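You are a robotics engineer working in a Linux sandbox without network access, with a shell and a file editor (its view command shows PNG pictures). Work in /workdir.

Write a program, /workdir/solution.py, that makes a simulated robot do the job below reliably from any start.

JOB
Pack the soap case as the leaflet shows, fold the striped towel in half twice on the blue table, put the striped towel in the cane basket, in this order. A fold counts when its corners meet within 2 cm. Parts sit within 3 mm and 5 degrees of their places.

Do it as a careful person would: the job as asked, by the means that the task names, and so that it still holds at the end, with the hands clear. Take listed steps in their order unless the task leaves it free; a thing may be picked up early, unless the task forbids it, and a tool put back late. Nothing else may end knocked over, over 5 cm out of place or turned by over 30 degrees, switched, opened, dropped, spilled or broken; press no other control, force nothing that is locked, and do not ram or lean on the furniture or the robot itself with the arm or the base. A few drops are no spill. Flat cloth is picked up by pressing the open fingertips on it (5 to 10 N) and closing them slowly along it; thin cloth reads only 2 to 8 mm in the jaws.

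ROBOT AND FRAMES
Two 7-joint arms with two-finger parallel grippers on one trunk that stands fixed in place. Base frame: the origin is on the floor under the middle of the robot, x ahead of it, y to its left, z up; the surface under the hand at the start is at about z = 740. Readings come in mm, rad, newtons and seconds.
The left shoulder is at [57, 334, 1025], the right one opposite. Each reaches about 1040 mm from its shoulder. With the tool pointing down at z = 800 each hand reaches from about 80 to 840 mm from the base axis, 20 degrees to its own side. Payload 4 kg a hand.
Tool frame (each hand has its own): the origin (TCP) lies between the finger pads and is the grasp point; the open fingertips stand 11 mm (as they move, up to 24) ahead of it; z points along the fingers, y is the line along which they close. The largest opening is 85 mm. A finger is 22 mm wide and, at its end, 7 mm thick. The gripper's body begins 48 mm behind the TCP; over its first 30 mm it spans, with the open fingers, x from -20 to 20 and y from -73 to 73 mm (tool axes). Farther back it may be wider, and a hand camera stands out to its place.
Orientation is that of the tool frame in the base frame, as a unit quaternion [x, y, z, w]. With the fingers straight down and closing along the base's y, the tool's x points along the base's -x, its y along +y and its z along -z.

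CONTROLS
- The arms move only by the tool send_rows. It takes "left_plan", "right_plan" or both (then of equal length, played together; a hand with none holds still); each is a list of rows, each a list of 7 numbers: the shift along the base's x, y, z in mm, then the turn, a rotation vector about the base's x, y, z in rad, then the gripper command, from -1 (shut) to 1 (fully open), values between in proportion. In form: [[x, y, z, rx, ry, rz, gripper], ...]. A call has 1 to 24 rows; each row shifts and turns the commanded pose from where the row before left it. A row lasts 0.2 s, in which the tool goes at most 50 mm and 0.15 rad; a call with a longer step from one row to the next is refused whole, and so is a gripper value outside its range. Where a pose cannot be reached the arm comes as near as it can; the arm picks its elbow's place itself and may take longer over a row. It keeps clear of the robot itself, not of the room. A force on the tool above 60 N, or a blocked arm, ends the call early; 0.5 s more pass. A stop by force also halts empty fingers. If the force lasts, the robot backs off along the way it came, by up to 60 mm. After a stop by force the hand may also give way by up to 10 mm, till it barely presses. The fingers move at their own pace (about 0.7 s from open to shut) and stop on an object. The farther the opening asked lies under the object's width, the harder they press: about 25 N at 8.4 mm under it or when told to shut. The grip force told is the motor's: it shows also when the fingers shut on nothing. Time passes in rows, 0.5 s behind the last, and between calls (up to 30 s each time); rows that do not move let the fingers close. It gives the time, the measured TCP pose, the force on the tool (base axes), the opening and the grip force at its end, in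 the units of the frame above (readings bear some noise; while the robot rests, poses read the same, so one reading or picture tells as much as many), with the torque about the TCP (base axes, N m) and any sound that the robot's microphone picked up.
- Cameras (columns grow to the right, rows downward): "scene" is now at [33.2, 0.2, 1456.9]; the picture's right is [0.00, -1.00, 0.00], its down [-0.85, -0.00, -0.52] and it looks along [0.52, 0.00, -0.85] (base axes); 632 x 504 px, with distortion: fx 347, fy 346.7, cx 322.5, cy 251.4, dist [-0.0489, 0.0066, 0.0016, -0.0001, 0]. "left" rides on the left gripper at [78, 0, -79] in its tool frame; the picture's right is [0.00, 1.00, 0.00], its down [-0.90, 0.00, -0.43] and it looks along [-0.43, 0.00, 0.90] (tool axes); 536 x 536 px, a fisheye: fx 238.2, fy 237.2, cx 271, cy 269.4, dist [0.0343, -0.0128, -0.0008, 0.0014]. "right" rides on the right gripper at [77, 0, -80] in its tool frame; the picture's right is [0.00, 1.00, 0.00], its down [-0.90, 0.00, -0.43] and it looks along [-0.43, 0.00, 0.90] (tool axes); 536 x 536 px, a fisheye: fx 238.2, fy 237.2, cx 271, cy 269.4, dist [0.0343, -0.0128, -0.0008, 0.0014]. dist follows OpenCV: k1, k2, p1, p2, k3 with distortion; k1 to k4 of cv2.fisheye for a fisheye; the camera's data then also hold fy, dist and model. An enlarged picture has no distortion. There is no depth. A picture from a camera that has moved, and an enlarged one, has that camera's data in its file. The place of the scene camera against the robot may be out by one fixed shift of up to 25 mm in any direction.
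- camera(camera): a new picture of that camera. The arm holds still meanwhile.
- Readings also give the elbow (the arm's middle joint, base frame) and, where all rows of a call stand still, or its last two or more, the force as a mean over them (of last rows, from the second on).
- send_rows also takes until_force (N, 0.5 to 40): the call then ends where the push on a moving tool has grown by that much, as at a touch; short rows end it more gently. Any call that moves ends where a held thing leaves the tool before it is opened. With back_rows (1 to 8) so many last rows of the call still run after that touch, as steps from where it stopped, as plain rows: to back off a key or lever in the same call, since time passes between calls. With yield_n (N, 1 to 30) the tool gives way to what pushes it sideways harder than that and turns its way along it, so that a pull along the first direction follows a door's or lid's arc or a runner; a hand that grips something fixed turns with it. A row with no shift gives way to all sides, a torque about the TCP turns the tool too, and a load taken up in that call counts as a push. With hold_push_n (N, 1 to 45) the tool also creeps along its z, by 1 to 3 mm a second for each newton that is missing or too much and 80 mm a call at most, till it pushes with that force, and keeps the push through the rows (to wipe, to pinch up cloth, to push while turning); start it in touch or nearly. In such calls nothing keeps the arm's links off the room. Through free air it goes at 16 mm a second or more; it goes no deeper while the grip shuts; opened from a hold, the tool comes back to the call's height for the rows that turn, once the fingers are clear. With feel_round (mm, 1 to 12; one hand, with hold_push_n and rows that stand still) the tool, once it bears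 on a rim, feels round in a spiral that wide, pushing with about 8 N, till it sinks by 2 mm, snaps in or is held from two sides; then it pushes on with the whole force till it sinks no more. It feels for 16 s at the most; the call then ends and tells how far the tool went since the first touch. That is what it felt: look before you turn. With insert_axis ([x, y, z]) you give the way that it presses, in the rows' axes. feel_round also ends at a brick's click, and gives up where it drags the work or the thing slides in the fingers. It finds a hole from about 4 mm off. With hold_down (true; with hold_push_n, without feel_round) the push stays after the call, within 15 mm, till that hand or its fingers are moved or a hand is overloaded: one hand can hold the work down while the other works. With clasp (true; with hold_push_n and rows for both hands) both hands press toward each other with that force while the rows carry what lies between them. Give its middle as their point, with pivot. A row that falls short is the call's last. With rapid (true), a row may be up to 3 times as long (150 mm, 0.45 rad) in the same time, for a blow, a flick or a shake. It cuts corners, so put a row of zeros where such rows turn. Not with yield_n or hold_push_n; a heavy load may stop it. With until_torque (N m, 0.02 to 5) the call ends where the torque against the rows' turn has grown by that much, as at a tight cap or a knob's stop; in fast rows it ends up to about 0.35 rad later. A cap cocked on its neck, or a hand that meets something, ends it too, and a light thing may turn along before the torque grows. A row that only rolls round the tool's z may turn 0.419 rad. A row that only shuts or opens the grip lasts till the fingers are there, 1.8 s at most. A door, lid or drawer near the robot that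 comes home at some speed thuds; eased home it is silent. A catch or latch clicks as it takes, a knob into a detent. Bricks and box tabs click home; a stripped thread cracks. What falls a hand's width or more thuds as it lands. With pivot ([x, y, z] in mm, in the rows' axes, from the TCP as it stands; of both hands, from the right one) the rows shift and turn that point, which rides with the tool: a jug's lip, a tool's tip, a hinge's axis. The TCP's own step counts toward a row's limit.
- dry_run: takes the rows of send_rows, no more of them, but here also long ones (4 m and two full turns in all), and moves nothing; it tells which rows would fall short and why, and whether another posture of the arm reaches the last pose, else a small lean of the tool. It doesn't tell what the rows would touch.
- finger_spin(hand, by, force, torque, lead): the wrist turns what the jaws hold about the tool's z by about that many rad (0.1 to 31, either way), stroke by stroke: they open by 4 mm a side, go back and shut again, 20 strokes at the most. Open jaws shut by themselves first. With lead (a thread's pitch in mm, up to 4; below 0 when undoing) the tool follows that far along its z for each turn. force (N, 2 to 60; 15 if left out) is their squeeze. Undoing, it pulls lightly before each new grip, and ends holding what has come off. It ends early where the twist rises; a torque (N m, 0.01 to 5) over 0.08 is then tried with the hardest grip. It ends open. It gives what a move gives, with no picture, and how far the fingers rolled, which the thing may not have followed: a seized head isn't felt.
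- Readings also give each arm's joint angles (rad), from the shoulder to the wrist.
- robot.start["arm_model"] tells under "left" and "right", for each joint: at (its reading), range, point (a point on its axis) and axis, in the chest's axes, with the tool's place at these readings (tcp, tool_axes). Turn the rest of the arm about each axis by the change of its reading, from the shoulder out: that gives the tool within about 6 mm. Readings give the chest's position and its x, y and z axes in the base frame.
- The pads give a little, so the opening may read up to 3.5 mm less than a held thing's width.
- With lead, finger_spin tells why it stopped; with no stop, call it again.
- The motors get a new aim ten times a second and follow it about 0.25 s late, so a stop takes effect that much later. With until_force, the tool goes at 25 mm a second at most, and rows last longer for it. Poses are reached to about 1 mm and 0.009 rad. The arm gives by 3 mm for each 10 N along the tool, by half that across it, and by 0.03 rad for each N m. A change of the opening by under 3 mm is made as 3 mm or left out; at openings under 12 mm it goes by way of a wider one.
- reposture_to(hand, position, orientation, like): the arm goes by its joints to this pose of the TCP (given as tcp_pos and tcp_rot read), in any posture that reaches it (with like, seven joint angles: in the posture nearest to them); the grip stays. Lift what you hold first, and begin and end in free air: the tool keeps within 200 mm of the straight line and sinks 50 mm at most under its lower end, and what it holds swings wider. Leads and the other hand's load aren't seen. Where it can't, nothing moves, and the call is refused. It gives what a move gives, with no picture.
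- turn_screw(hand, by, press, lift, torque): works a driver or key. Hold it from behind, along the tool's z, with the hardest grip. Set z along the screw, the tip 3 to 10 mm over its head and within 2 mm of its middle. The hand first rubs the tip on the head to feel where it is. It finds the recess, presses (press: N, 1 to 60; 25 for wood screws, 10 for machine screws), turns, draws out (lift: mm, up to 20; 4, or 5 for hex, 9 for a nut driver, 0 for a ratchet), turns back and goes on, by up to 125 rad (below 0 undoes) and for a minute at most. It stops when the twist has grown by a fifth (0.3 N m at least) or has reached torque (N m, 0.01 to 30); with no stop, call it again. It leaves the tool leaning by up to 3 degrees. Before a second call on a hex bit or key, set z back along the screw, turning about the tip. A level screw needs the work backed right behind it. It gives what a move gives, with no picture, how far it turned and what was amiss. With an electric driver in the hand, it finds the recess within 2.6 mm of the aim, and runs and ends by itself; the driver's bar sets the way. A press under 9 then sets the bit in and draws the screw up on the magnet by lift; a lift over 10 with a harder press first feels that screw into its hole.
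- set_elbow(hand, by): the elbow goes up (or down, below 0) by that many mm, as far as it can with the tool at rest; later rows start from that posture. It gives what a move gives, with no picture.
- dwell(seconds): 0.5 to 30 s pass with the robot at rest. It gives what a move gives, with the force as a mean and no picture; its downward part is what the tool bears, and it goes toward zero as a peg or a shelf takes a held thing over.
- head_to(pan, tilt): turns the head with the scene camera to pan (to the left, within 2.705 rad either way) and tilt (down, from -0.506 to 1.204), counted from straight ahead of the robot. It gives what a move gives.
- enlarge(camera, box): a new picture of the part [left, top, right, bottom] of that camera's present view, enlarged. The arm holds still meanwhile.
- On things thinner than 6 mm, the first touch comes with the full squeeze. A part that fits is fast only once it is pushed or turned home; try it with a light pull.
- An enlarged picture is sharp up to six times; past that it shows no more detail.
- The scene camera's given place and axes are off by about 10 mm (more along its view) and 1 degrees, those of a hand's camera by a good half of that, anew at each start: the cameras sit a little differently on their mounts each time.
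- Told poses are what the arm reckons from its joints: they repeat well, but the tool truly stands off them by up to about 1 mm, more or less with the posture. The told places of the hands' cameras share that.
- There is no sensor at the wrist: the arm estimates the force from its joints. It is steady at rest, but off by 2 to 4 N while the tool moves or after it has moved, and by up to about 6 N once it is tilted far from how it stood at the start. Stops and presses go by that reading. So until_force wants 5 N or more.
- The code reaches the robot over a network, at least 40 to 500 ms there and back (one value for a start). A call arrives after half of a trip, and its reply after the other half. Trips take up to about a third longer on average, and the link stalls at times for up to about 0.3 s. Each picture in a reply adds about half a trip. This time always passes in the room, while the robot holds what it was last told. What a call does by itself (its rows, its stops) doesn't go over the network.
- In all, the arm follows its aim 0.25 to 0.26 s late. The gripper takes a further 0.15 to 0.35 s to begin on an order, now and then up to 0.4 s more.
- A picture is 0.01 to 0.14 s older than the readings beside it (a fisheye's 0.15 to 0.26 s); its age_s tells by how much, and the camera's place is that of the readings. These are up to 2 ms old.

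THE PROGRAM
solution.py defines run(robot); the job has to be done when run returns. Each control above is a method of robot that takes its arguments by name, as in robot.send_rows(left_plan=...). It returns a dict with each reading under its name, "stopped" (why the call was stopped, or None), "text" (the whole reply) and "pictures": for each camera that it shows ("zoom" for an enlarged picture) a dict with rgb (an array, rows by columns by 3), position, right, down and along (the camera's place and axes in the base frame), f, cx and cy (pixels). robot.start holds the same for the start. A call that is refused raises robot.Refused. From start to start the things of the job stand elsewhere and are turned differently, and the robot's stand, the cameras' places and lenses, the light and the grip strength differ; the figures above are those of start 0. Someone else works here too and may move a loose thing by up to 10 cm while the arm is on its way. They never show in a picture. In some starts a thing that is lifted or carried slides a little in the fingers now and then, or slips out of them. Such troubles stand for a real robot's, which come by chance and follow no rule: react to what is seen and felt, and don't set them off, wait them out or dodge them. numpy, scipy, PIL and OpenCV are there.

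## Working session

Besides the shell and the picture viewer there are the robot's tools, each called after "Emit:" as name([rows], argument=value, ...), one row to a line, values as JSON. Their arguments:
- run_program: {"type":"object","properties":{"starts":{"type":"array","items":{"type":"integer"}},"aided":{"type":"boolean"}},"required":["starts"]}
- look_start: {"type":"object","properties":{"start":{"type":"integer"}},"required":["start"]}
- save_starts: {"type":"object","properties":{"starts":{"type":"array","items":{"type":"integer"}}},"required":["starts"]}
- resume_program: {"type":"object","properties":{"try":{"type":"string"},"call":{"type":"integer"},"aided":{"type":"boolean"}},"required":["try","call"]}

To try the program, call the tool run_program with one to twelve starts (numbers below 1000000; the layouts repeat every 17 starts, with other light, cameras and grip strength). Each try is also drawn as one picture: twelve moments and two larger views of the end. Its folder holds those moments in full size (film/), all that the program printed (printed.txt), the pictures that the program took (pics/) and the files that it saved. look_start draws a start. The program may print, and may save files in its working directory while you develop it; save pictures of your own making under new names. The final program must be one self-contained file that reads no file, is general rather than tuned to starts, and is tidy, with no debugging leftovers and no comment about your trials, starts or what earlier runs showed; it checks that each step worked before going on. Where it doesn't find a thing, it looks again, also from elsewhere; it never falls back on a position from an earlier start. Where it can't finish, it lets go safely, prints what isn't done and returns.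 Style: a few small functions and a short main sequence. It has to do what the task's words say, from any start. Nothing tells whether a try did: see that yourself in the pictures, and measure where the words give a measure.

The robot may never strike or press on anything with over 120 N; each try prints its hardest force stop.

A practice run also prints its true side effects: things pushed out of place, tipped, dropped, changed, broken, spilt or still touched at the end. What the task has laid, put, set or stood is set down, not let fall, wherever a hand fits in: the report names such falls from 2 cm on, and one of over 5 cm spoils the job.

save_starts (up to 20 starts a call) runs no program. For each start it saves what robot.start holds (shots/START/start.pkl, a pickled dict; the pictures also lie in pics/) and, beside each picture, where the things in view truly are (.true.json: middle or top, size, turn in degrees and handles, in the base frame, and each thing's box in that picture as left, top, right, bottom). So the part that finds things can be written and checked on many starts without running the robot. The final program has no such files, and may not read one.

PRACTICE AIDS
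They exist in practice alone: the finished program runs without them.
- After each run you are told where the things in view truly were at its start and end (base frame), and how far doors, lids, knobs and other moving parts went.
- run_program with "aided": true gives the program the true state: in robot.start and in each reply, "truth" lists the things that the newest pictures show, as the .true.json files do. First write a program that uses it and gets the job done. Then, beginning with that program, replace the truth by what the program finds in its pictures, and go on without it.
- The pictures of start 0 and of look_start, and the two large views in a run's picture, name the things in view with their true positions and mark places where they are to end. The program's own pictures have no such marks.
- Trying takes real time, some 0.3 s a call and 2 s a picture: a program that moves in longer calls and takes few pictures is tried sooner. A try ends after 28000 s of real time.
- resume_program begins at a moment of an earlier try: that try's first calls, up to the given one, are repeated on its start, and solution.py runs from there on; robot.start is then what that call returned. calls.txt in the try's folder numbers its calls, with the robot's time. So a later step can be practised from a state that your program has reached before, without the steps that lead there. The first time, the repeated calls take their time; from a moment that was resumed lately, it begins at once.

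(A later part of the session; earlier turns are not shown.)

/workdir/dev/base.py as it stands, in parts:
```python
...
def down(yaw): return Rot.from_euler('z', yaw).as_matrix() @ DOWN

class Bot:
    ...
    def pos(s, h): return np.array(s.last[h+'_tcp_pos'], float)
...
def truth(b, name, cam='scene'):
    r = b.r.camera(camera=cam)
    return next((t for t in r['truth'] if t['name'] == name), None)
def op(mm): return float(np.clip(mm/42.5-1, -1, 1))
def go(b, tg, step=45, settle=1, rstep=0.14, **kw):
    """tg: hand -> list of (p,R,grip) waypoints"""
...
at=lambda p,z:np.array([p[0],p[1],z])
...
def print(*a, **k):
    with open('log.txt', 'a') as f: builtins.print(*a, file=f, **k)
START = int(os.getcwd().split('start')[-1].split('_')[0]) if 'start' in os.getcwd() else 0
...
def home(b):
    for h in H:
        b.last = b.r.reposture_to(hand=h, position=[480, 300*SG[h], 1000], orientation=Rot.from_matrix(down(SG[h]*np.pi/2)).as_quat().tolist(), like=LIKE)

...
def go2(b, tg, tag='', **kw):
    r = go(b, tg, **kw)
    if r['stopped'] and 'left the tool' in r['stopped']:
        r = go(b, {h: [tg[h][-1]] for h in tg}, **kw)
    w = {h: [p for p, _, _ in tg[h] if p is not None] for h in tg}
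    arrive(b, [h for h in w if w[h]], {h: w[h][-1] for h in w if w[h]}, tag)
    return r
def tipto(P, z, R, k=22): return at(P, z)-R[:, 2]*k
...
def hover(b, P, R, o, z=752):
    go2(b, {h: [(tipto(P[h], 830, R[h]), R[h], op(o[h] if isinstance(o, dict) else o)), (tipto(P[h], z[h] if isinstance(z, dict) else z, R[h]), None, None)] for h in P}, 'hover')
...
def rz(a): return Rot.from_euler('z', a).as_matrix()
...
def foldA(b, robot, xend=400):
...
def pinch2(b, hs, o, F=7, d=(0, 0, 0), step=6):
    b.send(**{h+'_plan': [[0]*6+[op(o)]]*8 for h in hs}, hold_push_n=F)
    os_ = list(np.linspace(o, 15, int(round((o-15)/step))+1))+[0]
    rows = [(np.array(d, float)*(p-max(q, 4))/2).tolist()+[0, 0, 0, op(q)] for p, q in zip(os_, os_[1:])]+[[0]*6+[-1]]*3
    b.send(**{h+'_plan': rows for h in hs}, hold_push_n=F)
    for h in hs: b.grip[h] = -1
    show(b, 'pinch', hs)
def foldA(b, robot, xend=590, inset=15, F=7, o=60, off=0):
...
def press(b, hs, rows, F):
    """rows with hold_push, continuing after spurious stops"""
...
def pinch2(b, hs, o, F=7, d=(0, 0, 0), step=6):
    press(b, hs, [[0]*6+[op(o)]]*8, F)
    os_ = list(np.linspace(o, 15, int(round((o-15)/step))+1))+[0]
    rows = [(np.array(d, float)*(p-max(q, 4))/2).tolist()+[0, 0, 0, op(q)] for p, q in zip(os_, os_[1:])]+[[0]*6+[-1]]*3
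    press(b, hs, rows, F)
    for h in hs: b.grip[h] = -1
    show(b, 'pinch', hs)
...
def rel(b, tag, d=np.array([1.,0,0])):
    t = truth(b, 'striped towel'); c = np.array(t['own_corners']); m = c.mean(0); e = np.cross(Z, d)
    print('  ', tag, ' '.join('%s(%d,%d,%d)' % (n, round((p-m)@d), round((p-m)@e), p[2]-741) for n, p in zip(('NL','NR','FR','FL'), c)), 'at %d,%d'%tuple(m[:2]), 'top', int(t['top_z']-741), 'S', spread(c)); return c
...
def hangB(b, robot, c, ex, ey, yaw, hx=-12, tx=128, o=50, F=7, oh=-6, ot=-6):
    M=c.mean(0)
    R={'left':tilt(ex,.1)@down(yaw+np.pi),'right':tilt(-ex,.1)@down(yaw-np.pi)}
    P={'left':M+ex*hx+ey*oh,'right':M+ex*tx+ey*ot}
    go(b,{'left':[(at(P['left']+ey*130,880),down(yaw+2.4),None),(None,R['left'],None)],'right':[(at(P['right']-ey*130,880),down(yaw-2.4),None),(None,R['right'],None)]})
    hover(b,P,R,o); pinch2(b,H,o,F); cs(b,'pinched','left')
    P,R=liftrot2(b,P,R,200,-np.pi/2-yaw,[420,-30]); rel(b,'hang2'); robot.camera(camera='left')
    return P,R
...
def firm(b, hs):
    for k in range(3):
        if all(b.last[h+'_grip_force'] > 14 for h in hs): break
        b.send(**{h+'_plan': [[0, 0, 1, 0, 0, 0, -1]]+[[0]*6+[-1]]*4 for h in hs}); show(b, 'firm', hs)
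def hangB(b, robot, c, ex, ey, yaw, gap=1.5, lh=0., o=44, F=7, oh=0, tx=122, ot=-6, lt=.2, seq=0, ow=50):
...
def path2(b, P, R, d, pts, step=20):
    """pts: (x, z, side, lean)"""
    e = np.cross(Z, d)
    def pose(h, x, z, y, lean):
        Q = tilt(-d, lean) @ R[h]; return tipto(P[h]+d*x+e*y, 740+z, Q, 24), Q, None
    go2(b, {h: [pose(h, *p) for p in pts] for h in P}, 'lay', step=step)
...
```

Emit:
run_program(starts=[424,441,458,475,492,509,526,543,560,577,594,611], aided=true)

```text
start 424: the program ran to its end; ended at 64 s after 29 calls; force stops 0; side effects: none; picture: runs/032_start424/film.png
truly, at the start (base frame, mm): copper soap case middle [591.0, 302.0, 756.0], turned -89.0 degrees; soap strainer middle [437.0, 235.0, 761.0], turned 119.0 degrees; laurel soap middle [458.0, 396.0, 757.0], turned 101.0 degrees; rose soap middle [537.0, 437.0, 757.0], turned 122.0 degrees; pumice stone middle [455.0, 482.0, 757.0], turned 86.0 degrees; henna pot middle [618.0, 509.0, 757.0], turned -173.0 degrees; copper case lid middle [708.0, 363.0, 769.0], turned -80.0 degrees; striped towel middle [586.0, -70.0, 741.0], its own corners [[445.0, 139.0, 741.0], [443.0, -262.0, 741.0], [720.0, -274.0, 741.0], [722.0, 127.0, 741.0]], 100% lying open; blue table top [700.0, -20.0, 740.0], turned -90.0 degrees; hamam basket top [576.0, -428.0, 745.0], turned -91.0 degrees
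truly, at the end (base frame, mm): copper soap case middle [591.0, 302.0, 756.0], turned -89.0 degrees; soap strainer middle [437.0, 235.0, 761.0], turned 119.0 degrees; laurel soap middle [458.0, 396.0, 757.0], turned 101.0 degrees; rose soap middle [537.0, 437.0, 757.0], turned 122.0 degrees; pumice stone middle [455.0, 482.0, 757.0], turned 86.0 degrees; henna pot middle [618.0, 509.0, 757.0], turned -173.0 degrees; copper case lid middle [708.0, 363.0, 769.0], turned -80.0 degrees; striped towel middle [549.0, -11.0, 750.0], its own corners [[456.0, 29.0, 741.0], [443.0, 38.0, 746.0], [445.0, 49.0, 741.0], [450.0, 28.0, 742.0]], 26% lying open; blue table top [700.0, -20.0, 740.0], turned -90.0 degrees; hamam basket top [576.0, -428.0, 745.0], turned -91.0 degrees; leaflet middle [920.0, 176.0, 873.0], turned -94.0 degrees; cane basket middle [576.0, -428.0, 760.0], turned -91.0 degrees

start 441: the program ran to its end; ended at 85 s after 32 calls; force stops 0; side effects: none; picture: runs/032_start441/film.png
truly, at the start (base frame, mm): copper soap case middle [591.0, 302.0, 756.0], turned -89.0 degrees; soap strainer middle [437.0, 235.0, 761.0], turned 119.0 degrees; laurel soap middle [458.0, 396.0, 757.0], turned 101.0 degrees; rose soap middle [537.0, 437.0, 757.0], turned 122.0 degrees; pumice stone middle [455.0, 482.0, 757.0], turned 86.0 degrees; henna pot middle [618.0, 509.0, 757.0], turned -173.0 degrees; copper case lid middle [708.0, 363.0, 769.0], turned -80.0 degrees; striped towel middle [586.0, -70.0, 741.0], its own corners [[445.0, 139.0, 741.0], [443.0, -262.0, 741.0], [720.0, -274.0, 741.0], [722.0, 127.0, 741.0]], 100% lying open; blue table top [700.0, -20.0, 740.0], turned -90.0 degrees; hamam basket top [576.0, -428.0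, 745.0], turned -91.0 degrees
truly, at the end (base frame, mm): copper soap case middle [591.0, 302.0, 756.0], turned -89.0 degrees; soap strainer middle [437.0, 235.0, 761.0], turned 119.0 degrees; laurel soap middle [458.0, 396.0, 757.0], turned 101.0 degrees; rose soap middle [537.0, 437.0, 757.0], turned 122.0 degrees; pumice stone middle [455.0, 482.0, 757.0], turned 86.0 degrees; henna pot middle [618.0, 509.0, 757.0], turned -173.0 degrees; copper case lid middle [708.0, 363.0, 769.0], turned -80.0 degrees; striped towel middle [546.0, -4.0, 745.0], its own corners [[451.0, 72.0, 741.0], [449.0, 50.0, 746.0], [449.0, 56.0, 744.0], [450.0, 58.0, 743.0]], 27% lying open; blue table top [700.0, -20.0, 740.0], turned -90.0 degrees; hamam basket top [576.0, -428.0, 745.0], turned -91.0 degrees; leaflet middle [920.0, 176.0, 873.0], turned -94.0 degrees; cane basket middle [576.0, -428.0, 760.0], turned -91.0 degrees

start 458: the program ran to its end; ended at 78 s after 30 calls; force stops 0; side effects: none; picture: runs/032_start458/film.png
truly, at the start (base frame, mm): copper soap case middle [591.0, 302.0, 756.0], turned -89.0 degrees; soap strainer middle [437.0, 235.0, 761.0], turned 119.0 degrees; laurel soap middle [458.0, 396.0, 757.0], turned 101.0 degrees; rose soap middle [537.0, 437.0, 757.0], turned 122.0 degrees; pumice stone middle [455.0, 482.0, 757.0], turned 86.0 degrees; henna pot middle [618.0, 509.0, 757.0], turned -173.0 degrees; copper case lid middle [708.0, 363.0, 769.0], turned -80.0 degrees; striped towel middle [586.0, -70.0, 741.0], its own corners [[445.0, 139.0, 741.0], [443.0, -262.0, 741.0], [720.0, -274.0, 741.0], [722.0, 127.0, 741.0]], 100% lying open; blue table top [700.0, -20.0, 740.0], turned -90.0 degrees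; hamam basket top [576.0, -428.0, 745.0], turned -91.0 degrees
truly, at the end (base frame, mm): copper soap case middle [591.0, 302.0, 756.0], turned -89.0 degrees; soap strainer middle [437.0, 235.0, 761.0], turned 119.0 degrees; laurel soap middle [458.0, 396.0, 757.0], turned 101.0 degrees; rose soap middle [537.0, 437.0, 757.0], turned 122.0 degrees; pumice stone middle [455.0, 482.0, 757.0], turned 86.0 degrees; henna pot middle [618.0, 509.0, 757.0], turned -173.0 degrees; copper case lid middle [708.0, 363.0, 769.0], turned -80.0 degrees; striped towel middle [545.0, -7.0, 745.0], its own corners [[452.0, 70.0, 741.0], [449.0, 49.0, 746.0], [448.0, 55.0, 744.0], [449.0, 53.0, 743.0]], 27% lying open; blue table top [700.0, -20.0, 740.0], turned -90.0 degrees; hamam basket top [576.0, -428.0, 745.0], turned -91.0 degrees; leaflet middle [920.0, 176.0, 873.0], turned -94.0 degrees; cane basket middle [576.0, -428.0, 760.0], turned -91.0 degrees

start 475: the program ran to its end; ended at 79 s after 32 calls; force stops 0; side effects: none; picture: runs/032_start475/film.png
truly, at the start (base frame, mm): copper soap case middle [591.0, 302.0, 756.0], turned -89.0 degrees; soap strainer middle [437.0, 235.0, 761.0], turned 119.0 degrees; laurel soap middle [458.0, 397.0, 757.0], turned 101.0 degrees; rose soap middle [537.0, 437.0, 757.0], turned 123.0 degrees; pumice stone middle [455.0, 482.0, 757.0], turned 86.0 degrees; henna pot middle [618.0, 509.0, 757.0], turned -173.0 degrees; copper case lid middle [708.0, 364.0, 769.0], turned -80.0 degrees; striped towel middle [587.0, -70.0, 741.0], its own corners [[445.0, 140.0, 741.0], [443.0, -262.0, 741.0], [720.0, -273.0, 741.0], [722.0, 127.0, 741.0]], 100% lying open; blue table top [700.0, -20.0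, 740.0], turned -90.0 degrees; hamam basket top [577.0, -427.0, 745.0], turned -91.0 degrees
truly, at the end (base frame, mm): copper soap case middle [591.0, 302.0, 756.0], turned -89.0 degrees; soap strainer middle [437.0, 235.0, 761.0], turned 119.0 degrees; laurel soap middle [458.0, 397.0, 757.0], turned 101.0 degrees; rose soap middle [537.0, 437.0, 757.0], turned 123.0 degrees; pumice stone middle [455.0, 482.0, 757.0], turned 86.0 degrees; henna pot middle [618.0, 509.0, 757.0], turned -173.0 degrees; copper case lid middle [708.0, 364.0, 769.0], turned -80.0 degrees; striped towel middle [554.0, -15.0, 751.0], its own corners [[464.0, 9.0, 741.0], [446.0, 31.0, 743.0], [450.0, 47.0, 741.0], [456.0, 32.0, 741.0]], 26% lying open; blue table top [700.0, -20.0, 740.0], turned -90.0 degrees; hamam basket top [577.0, -427.0, 745.0], turned -91.0 degrees; leaflet middle [920.0, 177.0, 873.0], turned -94.0 degrees; cane basket middle [577.0, -427.0, 760.0], turned -91.0 degrees

start 492: the program ran to its end; ended at 72 s after 29 calls; force stops 0; side effects: none; picture: runs/032_start492/film.png
truly, at the start (base frame, mm): copper soap case middle [591.0, 302.0, 756.0], turned -89.0 degrees; soap strainer middle [437.0, 235.0, 761.0], turned 119.0 degrees; laurel soap middle [458.0, 397.0, 757.0], turned 101.0 degrees; rose soap middle [537.0, 437.0, 757.0], turned 123.0 degrees; pumice stone middle [455.0, 482.0, 757.0], turned 86.0 degrees; henna pot middle [618.0, 509.0, 757.0], turned -173.0 degrees; copper case lid middle [708.0, 364.0, 769.0], turned -80.0 degrees; striped towel middle [587.0, -70.0, 741.0], its own corners [[445.0, 140.0, 741.0], [443.0, -262.0, 741.0], [720.0, -273.0, 741.0], [722.0, 127.0, 741.0]], 100% lying open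; blue table top [700.0, -20.0, 740.0], turned -90.0 degrees; hamam basket top [577.0, -427.0, 745.0], turned -91.0 degrees
truly, at the end (base frame, mm): copper soap case middle [591.0, 302.0, 756.0], turned -89.0 degrees; soap strainer middle [437.0, 235.0, 761.0], turned 119.0 degrees; laurel soap middle [458.0, 397.0, 757.0], turned 101.0 degrees; rose soap middle [537.0, 437.0, 757.0], turned 123.0 degrees; pumice stone middle [455.0, 482.0, 757.0], turned 86.0 degrees; henna pot middle [618.0, 509.0, 757.0], turned -173.0 degrees; copper case lid middle [708.0, 364.0, 769.0], turned -80.0 degrees; striped towel middle [553.0, -14.0, 746.0], its own corners [[465.0, 19.0, 741.0], [446.0, 31.0, 744.0], [444.0, 62.0, 741.0], [455.0, 36.0, 741.0]], 30% lying open; blue table top [700.0, -20.0, 740.0], turned -90.0 degrees; hamam basket top [577.0, -427.0, 745.0], turned -91.0 degrees; leaflet middle [920.0, 177.0, 873.0], turned -94.0 degrees; cane basket middle [577.0, -427.0, 760.0], turned -91.0 degrees

start 509: the program ran to its end; ended at 81 s after 30 calls; force stops 0; side effects: none; picture: runs/032_start509/film.png
truly, at the start (base frame, mm): copper soap case middle [591.0, 302.0, 756.0], turned -89.0 degrees; soap strainer middle [437.0, 235.0, 761.0], turned 119.0 degrees; laurel soap middle [458.0, 396.0, 757.0], turned 101.0 degrees; rose soap middle [537.0, 437.0, 757.0], turned 122.0 degrees; pumice stone middle [455.0, 482.0, 757.0], turned 86.0 degrees; henna pot middle [618.0, 509.0, 757.0], turned -173.0 degrees; copper case lid middle [708.0, 363.0, 769.0], turned -80.0 degrees; striped towel middle [586.0, -70.0, 741.0], its own corners [[445.0, 139.0, 741.0], [443.0, -262.0, 741.0], [720.0, -274.0, 741.0], [722.0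, 127.0, 741.0]], 100% lying open; blue table top [700.0, -20.0, 740.0], turned -90.0 degrees; hamam basket top [576.0, -428.0, 745.0], turned -91.0 degrees
truly, at the end (base frame, mm): copper soap case middle [591.0, 302.0, 756.0], turned -89.0 degrees; soap strainer middle [437.0, 235.0, 761.0], turned 119.0 degrees; laurel soap middle [458.0, 396.0, 757.0], turned 101.0 degrees; rose soap middle [537.0, 437.0, 757.0], turned 122.0 degrees; pumice stone middle [455.0, 482.0, 757.0], turned 86.0 degrees; henna pot middle [618.0, 509.0, 757.0], turned -173.0 degrees; copper case lid middle [708.0, 363.0, 769.0], turned -80.0 degrees; striped towel middle [556.0, -12.0, 750.0], its own corners [[464.0, 19.0, 741.0], [462.0, 48.0, 743.0], [450.0, 57.0, 741.0], [458.0, 26.0, 742.0]], 26% lying open; blue table top [700.0, -20.0, 740.0], turned -90.0 degrees; hamam basket top [576.0, -428.0, 745.0], turned -91.0 degrees; leaflet middle [920.0, 176.0, 873.0], turned -94.0 degrees; cane basket middle [576.0, -428.0, 760.0], turned -91.0 degrees

start 526: the program ran to its end; ended at 67 s after 29 calls; force stops 0; side effects: none; picture: runs/032_start526/film.png
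truly, at the start (base frame, mm): copper soap case middle [591.0, 302.0, 756.0], turned -89.0 degrees; soap strainer middle [437.0, 235.0, 761.0], turned 119.0 degrees; laurel soap middle [458.0, 396.0, 757.0], turned 101.0 degrees; rose soap middle [537.0, 437.0, 757.0], turned 122.0 degrees; pumice stone middle [455.0, 482.0, 757.0], turned 86.0 degrees; henna pot middle [618.0, 509.0, 757.0], turned -173.0 degrees; copper case lid middle [708.0, 363.0, 769.0], turned -80.0 degrees; striped towel middle [586.0, -70.0, 741.0], its own corners [[445.0, 139.0, 741.0], [443.0, -262.0, 741.0], [720.0, -274.0, 741.0], [722.0, 127.0, 741.0]], 100% lying open; blue table top [700.0, -20.0, 740.0], turned -90.0 degrees; hamam basket top [576.0, -428.0, 745.0], turned -91.0 degrees
truly, at the end (base frame, mm): copper soap case middle [591.0, 302.0, 756.0], turned -89.0 degrees; soap strainer middle [437.0, 235.0, 761.0], turned 119.0 degrees; laurel soap middle [458.0, 396.0, 757.0], turned 101.0 degrees; rose soap middle [537.0, 437.0, 757.0], turned 122.0 degrees; pumice stone middle [455.0, 482.0, 757.0], turned 86.0 degrees; henna pot middle [618.0, 509.0, 757.0], turned -173.0 degrees; copper case lid middle [708.0, 363.0, 769.0], turned -80.0 degrees; striped towel middle [542.0, -11.0, 745.0], its own corners [[452.0, 70.0, 741.0], [437.0, 34.0, 742.0], [431.0, 26.0, 741.0], [457.0, 64.0, 743.0]], 31% lying open; blue table top [700.0, -20.0, 740.0], turned -90.0 degrees; hamam basket top [576.0, -428.0, 745.0], turned -91.0 degrees; leaflet middle [920.0, 176.0, 873.0], turned -94.0 degrees; cane basket middle [576.0, -428.0, 760.0], turned -91.0 degrees

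start 543: the program ran to its end; ended at 83 s after 30 calls; force stops 0; side effects: none; picture: runs/032_start543/film.png
truly, at the start (base frame, mm): copper soap case middle [591.0, 302.0, 756.0], turned -89.0 degrees; soap strainer middle [437.0, 235.0, 761.0], turned 119.0 degrees; laurel soap middle [458.0, 396.0, 757.0], turned 101.0 degrees; rose soap middle [537.0, 437.0, 757.0], turned 122.0 degrees; pumice stone middle [455.0, 482.0, 757.0], turned 86.0 degrees; henna pot middle [618.0, 509.0, 757.0], turned -173.0 degrees; copper case lid middle [708.0, 363.0, 769.0], turned -80.0 degrees; striped towel middle [586.0, -70.0, 741.0], its own corners [[445.0, 139.0, 741.0], [443.0, -262.0, 741.0], [720.0, -274.0, 741.0], [722.0, 127.0, 741.0]], 100% lying open; blue table top [700.0, -20.0, 740.0], turned -90.0 degrees; hamam basket top [576.0, -428.0, 745.0], turned -91.0 degrees
truly, at the end (base frame, mm): copper soap case middle [591.0, 302.0, 756.0], turned -89.0 degrees; soap strainer middle [437.0, 235.0, 761.0], turned 119.0 degrees; laurel soap middle [458.0, 396.0, 757.0], turned 101.0 degrees; rose soap middle [537.0, 437.0, 757.0], turned 122.0 degrees; pumice stone middle [455.0, 482.0, 757.0], turned 86.0 degrees; henna pot middle [618.0, 509.0, 757.0], turned -173.0 degrees; copper case lid middle [708.0, 363.0, 769.0], turned -80.0 degrees; striped towel middle [546.0, -5.0, 745.0], its own corners [[440.0, 52.0, 741.0], [461.0, 65.0, 744.0], [447.0, 52.0, 744.0], [447.0, 53.0, 743.0]], 27% lying open; blue table top [700.0, -20.0, 740.0], turned -90.0 degrees; hamam basket top [576.0, -428.0, 745.0], turned -91.0 degrees; leaflet middle [920.0, 176.0, 873.0], turned -94.0 degrees; cane basket middle [576.0, -428.0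, 760.0], turned -91.0 degrees

start 560: the program ran to its end; ended at 94 s after 32 calls; force stops 0; side effects: none; picture: runs/032_start560/film.png
truly, at the start (base frame, mm): copper soap case middle [591.0, 302.0, 756.0], turned -89.0 degrees; soap strainer middle [437.0, 235.0, 761.0], turned 119.0 degrees; laurel soap middle [458.0, 396.0, 757.0], turned 101.0 degrees; rose soap middle [537.0, 437.0, 757.0], turned 122.0 degrees; pumice stone middle [455.0, 482.0, 757.0], turned 86.0 degrees; henna pot middle [618.0, 509.0, 757.0], turned -173.0 degrees; copper case lid middle [708.0, 363.0, 769.0], turned -80.0 degrees; striped towel middle [586.0, -70.0, 741.0], its own corners [[445.0, 139.0, 741.0], [443.0, -262.0, 741.0], [720.0, -274.0, 741.0], [722.0, 127.0, 741.0]], 100% lying open; blue table top [700.0, -20.0, 740.0], turned -90.0 degrees; hamam basket top [576.0, -428.0, 745.0], turned -91.0 degrees; cane basket middle [576.0, -428.0, 760.0], turned -91.0 degrees
truly, at the end (base frame, mm): copper soap case middle [591.0, 302.0, 756.0], turned -89.0 degrees; soap strainer middle [437.0, 235.0, 761.0], turned 119.0 degrees; laurel soap middle [458.0, 396.0, 757.0], turned 101.0 degrees; rose soap middle [537.0, 437.0, 757.0], turned 122.0 degrees; pumice stone middle [455.0, 482.0, 757.0], turned 86.0 degrees; henna pot middle [618.0, 509.0, 757.0], turned -173.0 degrees; copper case lid middle [708.0, 363.0, 769.0], turned -80.0 degrees; striped towel middle [545.0, -7.0, 745.0], its own corners [[451.0, 63.0, 741.0], [448.0, 52.0, 746.0], [449.0, 58.0, 744.0], [449.0, 53.0, 743.0]], 26% lying open; blue table top [700.0, -20.0, 740.0], turned -90.0 degrees; hamam basket top [576.0, -428.0, 745.0], turned -91.0 degrees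; leaflet middle [920.0, 176.0, 873.0], turned -94.0 degrees; cane basket middle [576.0, -428.0, 760.0], turned -91.0 degrees

start 577: the program ran to its end; ended at 88 s after 31 calls; force stops 0; side effects: none; picture: runs/032_start577/film.png
truly, at the start (base frame, mm): copper soap case middle [591.0, 302.0, 756.0], turned -89.0 degrees; soap strainer middle [437.0, 235.0, 761.0], turned 119.0 degrees; laurel soap middle [458.0, 396.0, 757.0], turned 101.0 degrees; rose soap middle [537.0, 437.0, 757.0], turned 122.0 degrees; pumice stone middle [455.0, 482.0, 757.0], turned 86.0 degrees; henna pot middle [618.0, 509.0, 757.0], turned -173.0 degrees; copper case lid middle [708.0, 363.0, 769.0], turned -80.0 degrees; striped towel middle [586.0, -70.0, 741.0], its own corners [[445.0, 139.0, 741.0], [443.0, -262.0, 741.0], [720.0, -274.0, 741.0], [722.0, 127.0, 741.0]], 100% lying open; blue table top [700.0, -20.0, 740.0], turned -90.0 degrees; hamam basket top [576.0, -428.0, 745.0], turned -91.0 degrees
truly, at the end (base frame, mm): copper soap case middle [591.0, 302.0, 756.0], turned -89.0 degrees; soap strainer middle [437.0, 235.0, 761.0], turned 119.0 degrees; laurel soap middle [458.0, 396.0, 757.0], turned 101.0 degrees; rose soap middle [537.0, 437.0, 757.0], turned 122.0 degrees; pumice stone middle [455.0, 482.0, 757.0], turned 86.0 degrees; henna pot middle [618.0, 509.0, 757.0], turned -173.0 degrees; copper case lid middle [708.0, 363.0, 769.0], turned -80.0 degrees; striped towel middle [546.0, -3.0, 745.0], its own corners [[451.0, 73.0, 741.0], [449.0, 50.0, 746.0], [450.0, 57.0, 744.0], [450.0, 59.0, 743.0]], 27% lying open; blue table top [700.0, -20.0, 740.0], turned -90.0 degrees; hamam basket top [576.0, -428.0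, 745.0], turned -91.0 degrees; leaflet middle [920.0, 176.0, 873.0], turned -94.0 degrees; cane basket middle [576.0, -428.0, 760.0], turned -91.0 degrees

start 594: the program ran to its end; ended at 95 s after 32 calls; force stops 0; side effects: none; picture: runs/032_start594/film.png
truly, at the start (base frame, mm): copper soap case middle [591.0, 302.0, 756.0], turned -89.0 degrees; soap strainer middle [437.0, 235.0, 761.0], turned 119.0 degrees; laurel soap middle [458.0, 397.0, 757.0], turned 101.0 degrees; rose soap middle [537.0, 437.0, 757.0], turned 123.0 degrees; pumice stone middle [455.0, 482.0, 757.0], turned 86.0 degrees; henna pot middle [618.0, 509.0, 757.0], turned -173.0 degrees; copper case lid middle [708.0, 364.0, 769.0], turned -80.0 degrees; striped towel middle [587.0, -70.0, 741.0], its own corners [[445.0, 140.0, 741.0], [443.0, -262.0, 741.0], [720.0, -273.0, 741.0], [722.0, 127.0, 741.0]], 100% lying open; blue table top [700.0, -20.0, 740.0], turned -90.0 degrees; hamam basket top [577.0, -427.0, 745.0], turned -91.0 degrees; cane basket middle [577.0, -427.0, 760.0], turned -91.0 degrees; leaflet middle [920.0, 177.0, 873.0], turned -94.0 degrees
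truly, at the end (base frame, mm): copper soap case middle [591.0, 302.0, 756.0], turned -89.0 degrees; soap strainer middle [437.0, 235.0, 761.0], turned 119.0 degrees; laurel soap middle [458.0, 397.0, 757.0], turned 101.0 degrees; rose soap middle [537.0, 437.0, 757.0], turned 123.0 degrees; pumice stone middle [455.0, 482.0, 757.0], turned 86.0 degrees; henna pot middle [618.0, 509.0, 757.0], turned -173.0 degrees; copper case lid middle [708.0, 364.0, 769.0], turned -80.0 degrees; striped towel middle [531.0, -45.0, 750.0], its own corners [[423.0, -62.0, 741.0], [423.0, -11.0, 741.0], [417.0, -21.0, 741.0], [421.0, -55.0, 741.0]], 26% lying open; blue table top [700.0, -20.0, 740.0], turned -90.0 degrees; hamam basket top [577.0, -427.0, 745.0], turned -91.0 degrees; leaflet middle [920.0, 177.0, 873.0], turned -94.0 degrees; cane basket middle [577.0, -427.0, 760.0], turned -91.0 degrees

start 611: the program ran to its end; ended at 80 s after 32 calls; force stops 0; side effects: none; picture: runs/032_start611/film.png
truly, at the start (base frame, mm): copper soap case middle [591.0, 302.0, 756.0], turned -89.0 degrees; soap strainer middle [437.0, 235.0, 761.0], turned 119.0 degrees; laurel soap middle [458.0, 396.0, 757.0], turned 101.0 degrees; rose soap middle [537.0, 437.0, 757.0], turned 122.0 degrees; pumice stone middle [455.0, 482.0, 757.0], turned 86.0 degrees; henna pot middle [618.0, 509.0, 757.0], turned -173.0 degrees; copper case lid middle [708.0, 363.0, 769.0], turned -80.0 degrees; striped towel middle [586.0, -70.0, 741.0], its own corners [[445.0, 139.0, 741.0], [443.0, -262.0, 741.0], [720.0, -274.0, 741.0], [722.0, 127.0, 741.0]], 100% lying open; blue table top [700.0, -20.0, 740.0], turned -90.0 degrees; hamam basket top [576.0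, -428.0, 745.0], turned -91.0 degrees
truly, at the end (base frame, mm): copper soap case middle [591.0, 302.0, 756.0], turned -89.0 degrees; soap strainer middle [437.0, 235.0, 761.0], turned 119.0 degrees; laurel soap middle [458.0, 396.0, 757.0], turned 101.0 degrees; rose soap middle [537.0, 437.0, 757.0], turned 122.0 degrees; pumice stone middle [455.0, 482.0, 757.0], turned 86.0 degrees; henna pot middle [618.0, 509.0, 757.0], turned -173.0 degrees; copper case lid middle [708.0, 363.0, 769.0], turned -80.0 degrees; striped towel middle [544.0, 3.0, 745.0], its own corners [[451.0, 82.0, 741.0], [449.0, 61.0, 745.0], [446.0, 65.0, 743.0], [450.0, 62.0, 742.0]], 27% lying open; blue table top [700.0, -20.0, 740.0], turned -90.0 degrees; hamam basket top [576.0, -428.0, 745.0], turned -91.0 degrees; leaflet middle [920.0, 176.0, 873.0], turned -94.0 degrees; cane basket middle [576.0, -428.0, 760.0], turned -91.0 degrees
```

```bash
cd /workdir; for d in runs/032_*; do grep -E "^V|hang2|free|SHORT|STOP" $d/log.txt | cut -c1-130; done
```

```text
V 0 {'lt': 0.18, 'ds': 9, 'tx': 121, 'oh': 0.5}
   hang2 NL(10,-3,22) NR(-14,-8,24) FR(-3,8,22) FL(8,4,22) at 421,39 top 225 S 25
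   free NL(8,-7,0) NR(-6,2,5) FR(-4,13,0) FL(2,-8,1) at 448,36 top 35 S 23
V 1 {'lt': 0.28, 'ds': 9, 'tx': 121, 'oh': 0.5}
   hang2 NL(9,10,23) NR(-5,-7,27) FR(-3,-3,24) FL(-1,-1,23) at 419,59 top 224 S 22
   free NL(1,13,0) NR(-1,-9,5) FR(-1,-3,3) FL(0,-1,2) at 449,59 top 27 S 23
V 2 {'lt': 0.38, 'ds': 9, 'tx': 121, 'oh': 0.5}
   hang2 NL(9,11,22) NR(-16,-5,28) FR(1,-3,22) FL(7,-3,21) at 420,55 top 223 S 30
   free NL(2,13,0) NR(0,-8,5) FR(-2,-2,3) FL(0,-4,2) at 449,56 top 29 S 22
V 3 {'lt': 0.18, 'ds': 14, 'tx': 121, 'oh': 0.5}
   hang2 NL(12,-9,21) NR(-18,-14,24) FR(-2,11,23) FL(8,13,22) at 421,33 top 226 S 38
   free NL(10,-21,0) NR(-8,1,2) FR(-4,17,0) FL(2,2,0) at 454,29 top 36 S 40
V 4 {'lt': 0.28, 'ds': 14, 'tx': 121, 'oh': 0.5}
   hang2 NL(12,-14,23) NR(-14,-2,30) FR(-8,12,23) FL(10,4,24) at 423,37 top 228 S 34
   free NL(12,-18,0) NR(-6,-6,3) FR(-8,25,0) FL(2,-1,0) at 452,37 top 32 S 48
V 5 {'lt': 0.38, 'ds': 14, 'tx': 121, 'oh': 0.5}
   hang2 NL(24,-19,20) NR(-14,3,38) FR(-16,12,22) FL(6,4,23) at 425,37 top 229 S 50
   free NL(6,-18,0) NR(4,10,2) FR(-8,20,0) FL(0,-12,1) at 458,37 top 38 S 40
V 6 {'lt': 0.18, 'ds': 9, 'tx': 123.5, 'oh': 0.5}
   hang2 NL(15,22,21) NR(-11,-14,15) FR(-12,-24,6) FL(8,18,28) at 414,45 top 221 S 55
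   free NL(8,22,0) NR(-7,-14,1) FR(-13,-22,0) FL(13,16,2) at 444,48 top 18 S 49
V 7 {'lt': 0.28, 'ds': 9, 'tx': 123.5, 'oh': 0.5}
   hang2 NL(10,-6,14) NR(-5,11,42) FR(-8,-3,23) FL(3,-3,22) at 423,59 top 223 S 36
   free NL(-9,-4,0) NR(12,10,3) FR(-2,-4,3) FL(-2,-2,2) at 448,55 top 26 S 25
V 8 {'lt': 0.38, 'ds': 9, 'tx': 123.5, 'oh': 0.5}
   hang2 NL(9,6,22) NR(-9,-4,28) FR(-6,0,23) FL(6,0,22) at 417,51 top 226 S 21
   free NL(2,6,0) NR(-1,-4,5) FR(0,2,3) FL(0,-4,2) at 449,56 top 22 S 12
V 9 {'lt': 0.18, 'ds': 14, 'tx': 123.5, 'oh': 0.5}
   hang2 NL(9,13,23) NR(-7,-9,27) FR(-4,-4,24) FL(1,-1,23) at 420,58 top 224 S 27
   free NL(1,13,0) NR(-1,-10,5) FR(0,-3,3) FL(0,-1,2) at 450,59 top 27 S 24
V 10 {'lt': 0.28, 'ds': 14, 'tx': 123.5, 'oh': 0.5}
   hang2 NL(7,9,20) NR(-9,-9,25) FR(-3,-2,23) FL(4,3,23) at 422,56 top 223 S 25
STOP stopped in row 8 (left hand): the held thing left the tool; the commanded pose is now the 
   free NL(2,-25,0) NR(2,26,0) FR(-4,16,0) FL(0,-18,0) at 421,-37 top 26 S 51
V 11 {'lt': 0.38, 'ds': 14, 'tx': 123.5, 'oh': 0.5}
   hang2 NL(11,15,23) NR(-9,-7,26) FR(-7,-4,20) FL(4,-5,22) at 421,66 top 224 S 30
   free NL(2,14,0) NR(0,-6,4) FR(-3,-2,2) FL(1,-6,1) at 449,67 top 28 S 21
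```

```bash
cd /workdir
sed -n '/^def main/,$p' runs/022_start220/solution.py | cut -c1-220; for d in runs/022_*; do grep -vE "^pinch|^hang |FOLD1" $d/log.txt | cut -c1-130; done | head -50; ls runs/021_start220/pics | tail -5
```

```text
def main(robot):
    b=Bot(robot); home(b); V=START//17%12
    v=[(50,8,-1,0),(50,8,-1,1),(36,2,-1,0),(36,2,-1,2),(50,-4,-1,2),(50,8,0,3)][V%6]
    print('V',V,v); o,ins,sl,rel=v
    c,ex,ey,yaw=foldA(b,robot,570,yend=-30)
    E=c[2]  # FR
    R={'left':tilt(ex,.1)@down(yaw+np.pi),'right':tilt(-ex,.1)@down(yaw-np.pi)}
    P={'left':E+ex*12+ey*(ins+o/2+3),'right':E+ex*128+ey*(ins+o/2)}
    go(b,{'left':[(at(P['left']+ey*230,880),down(yaw+2.4),None),(None,R['left'],None)],'right':[(at(P['right']-ey*100,880),down(yaw-2.4),None),(None,R['right'],None)]})
    hover(b,P,R,o); pinch2(b,H,o,7,-ey*sl); cs(b,'pinched','left')
    P={h:b.pos(h)+R[h][:,2]*24 for h in H}
    crest=ins+o/2+3
    yend=(c[0]+c[3])@ey/2-crest-17-8; D=yend-P['left']@ey; lean=.3 if rel==1 else 0; ze=768 if rel==3 else 750
    def pose(h,s):
        Q=tilt(-ey,lean*max(0,2*s-1))@R[h]; return tipto(P[h]+ey*D*s,741+(ze-741)*s+110*np.sin(np.pi*s)**.9,Q,24),Q,None
    go2(b,{h:[pose(h,s) for s in np.linspace(0,1,13)[1:]] for h in H},'carry',step=20,settle=2); show(b,'end'); cs(b,'carried','left')
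    if rel==2:
        go(b,{h:[(b.pos(h)+ey*30,None,op(60))] for h in H},step=8,settle=3); cs(b,'opened','left')
        go(b,{h:[(b.pos(h)+ey*35+Z*4,None,None)] for h in H},step=8)
    else:
        go(b,{h:[(None,None,op(70))] for h in H},settle=4); cs(b,'opened','left')
    go(b,{h:[(b.pos(h)+Z*100,R[h],None)] for h in H},step=20); cs(b,'FOLD2','left')
V 0 (50, 8, -1, 0)
   pinched 451,169,15 454,-173,4 464,-230,0 457,159,8 top 19 open 0.5 spread 399
end 62.3  | l z770.2 o6.1 g17.6 | r z769.4 o4.1 g24.2
   carried 459,180,14 457,112,7 477,41,21 461,164,8 top 27 open 0.28 spread 140
   opened 454,177,15 463,84,7 478,30,5 457,161,8 top 34 open 0.29 spread 149
   FOLD2 454,177,15 463,84,7 476,32,5 457,161,8 top 28 open 0.29 spread 147
V 1 (50, 8, -1, 1)
   pinched 451,169,14 450,-188,1 460,-229,0 456,158,7 top 21 open 0.51 spread 398
   SHORT carry left 27 [470.1  97.3 793.5] [0.0, 0.723, -0.565, 1.974, 0.525, 0.353, -0.878]
V 2 (36, 2, -1, 0)
   pinched 450,172,15 451,-189,5 459,-229,0 458,162,8 top 30 open 0.51 spread 401
end 61.7  | l z770.6 o2.8 g18.2 | r z770.3 o0.0 g0.6
   carried 448,178,18 453,127,8 409,-52,0 457,167,10 top 37 open 0.32 spread 234
   opened 444,175,17 434,102,16 411,-55,0 453,164,10 top 39 open 0.32 spread 233
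   FOLD2 444,175,17 442,120,15 411,-55,0 453,164,10 top 38 open 0.32 spread 233
V 3 (36, 2, -1, 2)
   pinched 451,170,14 449,-194,1 456,-238,0 453,157,8 top 20 open 0.54 spread 408
end 53.6  | l z773.3 o2.6 g33.6 | r z773.1 o0.0 g27.2
   carried 451,174,13 452,125,7 374,-37,0 453,159,8 top 40 open 0.37 spread 225
   opened 453,192,11 453,147,19 371,-20,0 454,175,9 top 39 open 0.36 spread 228
   FOLD2 453,192,13 456,144,18 371,-20,0 454,175,10 top 39 open 0.36 spread 228
V 4 (50, -4, -1, 2)
   pinched 451,172,15 452,-186,2 459,-234,0 456,161,8 top 19 open 0.53 spread 406
end 57.9  | l z771.6 o2.5 g33.3 | r z771.9 o7.2 g8.3
   carried 453,179,16 458,127,6 468,69,22 457,164,9 top 26 open 0.28 spread 111
   opened 462,230,9 467,187,27 476,85,6 462,212,8 top 31 open 0.29 spread 146
   FOLD2 462,229,12 466,189,26 466,93,6 462,212,9 top 30 open 0.29 spread 136
V 5 (50, 8, 0, 3)
   pinched 439,154,8 453,-210,2 461,-242,0 449,146,0 top 28 open 0.5 spread 397
STOP stopped in row 3 (right hand): the held thing left the tool; the commanded pose is now the
end 70.8  | l z791.0 o2.4 g29.5 | r z792.4 o0.0 g16.5
   carried 458,183,11 451,104,11 399,-60,0 450,150,0 top 45 open 0.35 spread 250
   opened 458,183,11 450,108,5 399,-60,0 450,150,0 top 42 open 0.35 spread 250
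   FOLD2 458,183,11 450,108,5 399,-60,0 450,150,0 top 42 open 0.35 spread 250
055_right.png
057_scene.json
057_scene.png
058_right.json
058_right.png
```

```bash
cd /workdir; cat >> dev/base.py <<'EOF'
X=np.array([1.,0,0]); Y=np.array([0,1.,0])
def fold2(b, robot, c, ex, ey, yaw, **v):
    P,R=hangB(b,robot,c,ex,ey,yaw,**{**dict(lt=.25,ds=4,tx=127,oh=-.5),**v})
    path2(b,P,R,X,[(-95,205,0,0),(-95,130,0,0),(150,100,0,.2),(205,11,0,.25)])
    go(b, {h: [(None, None, op(36))] for h in H}, settle=3)
    go2(b, {h: [(b.pos(h)+X*10+Z*20, None, None), (b.pos(h)-X*20+Z*130, R[h], None)] for h in H}, 'up', step=25)
    return rel(b,'free')
def fence(b, h, E, d, yaw, o=50, stroke=15, F=7):
    """outer finger's face stays at E; the inner finger moves by stroke along d"""
    R={h:down(yaw)}; hover(b,{h:at(E,0)-d*o/2},R,o,z=756)
    press(b,[h],[[0]*6+[op(o)]]*9,F); n=int(np.ceil(stroke/4))
    press(b,[h],[(d*stroke/n/2).tolist()+[0,0,0,op(x)] for x in np.linspace(o,o-stroke,n+1)[1:]]+[[0]*6+[op(o-stroke)]]*3,F)
    b.grip[h]=op(o-stroke); b.r.camera(camera=h)
    go(b,{h:[(b.pos(h)+Z*15,None,None),(b.pos(h)+Z*90,None,None)]},step=15); c=rel(b,'fenced'); b.r.camera(camera=h); return c
def basket(b):
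    t=truth(b,'hamam basket') or next(t for t in b.r.start['truth'] if t['name']=='hamam basket')
    return at(t['top'],0), np.radians(t['yaw']+90)
def transfer2(b, robot, c, o=50, out=5, F=8, hz=60, along=95, sl=1):
    h='right'; m=c.mean(0); E=m+X*along-Y*128; R={h:down(-np.pi)}
    hover(b,{h:at(E,0)+Y*(o/2-out)},R,o,z=762); robot.camera(camera=h); pinch2(b,[h],o,F,Y*sl); firm(b,[h]); rel(b,'grasp'); robot.camera(camera=h)
    C,a=basket(b); d=-rz(a)@Y; Q=rz(a)@R[h]; p=b.pos(h)
    go2(b,{h:[(p+Z*20-Y*10,None,None),(tipto(C-d*150,740+hz,Q,24),Q,None),(tipto(C+d*40,740+hz,Q,24),Q,None),(tipto(C+d*72,757,Q,24),Q,None)]},'drag',step=15)
    rel(b,'inbasket'); robot.camera(camera=h)
    go(b,{h:[(b.pos(h)-d*8,None,op(36))]},settle=3); go(b,{h:[(b.pos(h)+Z*50,None,None),(b.pos(h)-d*60+Z*170,None,None)]},step=20)
    rel(b,'END'); print('   open', truth(b,'striped towel')['lies_open']); robot.camera(camera=h)
EOF
cat > dev/e3.py <<'EOF'
def main(robot):
    b=Bot(robot); home(b); V=START//17%12
    st,F=[(12,5),(18,5),(12,10),(18,10)][V%4]; cov=[4,7,10][V//4]
    t=dict(o=[44,56][V%2], hz=[52,70,100][V//2%3], F=[7,12][V//6])
    print('V',V,st,F,cov,t)
    c,ex,ey,yaw=foldA(b,robot,590)
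    c=fold2(b,robot,c,ex,ey,yaw)
    go(b,{'right':[([520,-330,930],down(-np.pi),None)],'left':[(b.pos('left'),down(2.4),None)]})
    E=X*(c[:,0].mean()+18)+Y*(c[:,1].max()-cov)
    c=fence(b,'left',E,Y,np.pi,50,st,F)
    go(b,{'left':[([480,300,950],down(1.6),None)]})
    transfer2(b,robot,c,**t)
EOF
cat dev/base.py dev/e3.py > solution.py
```

```text
(no output)
```

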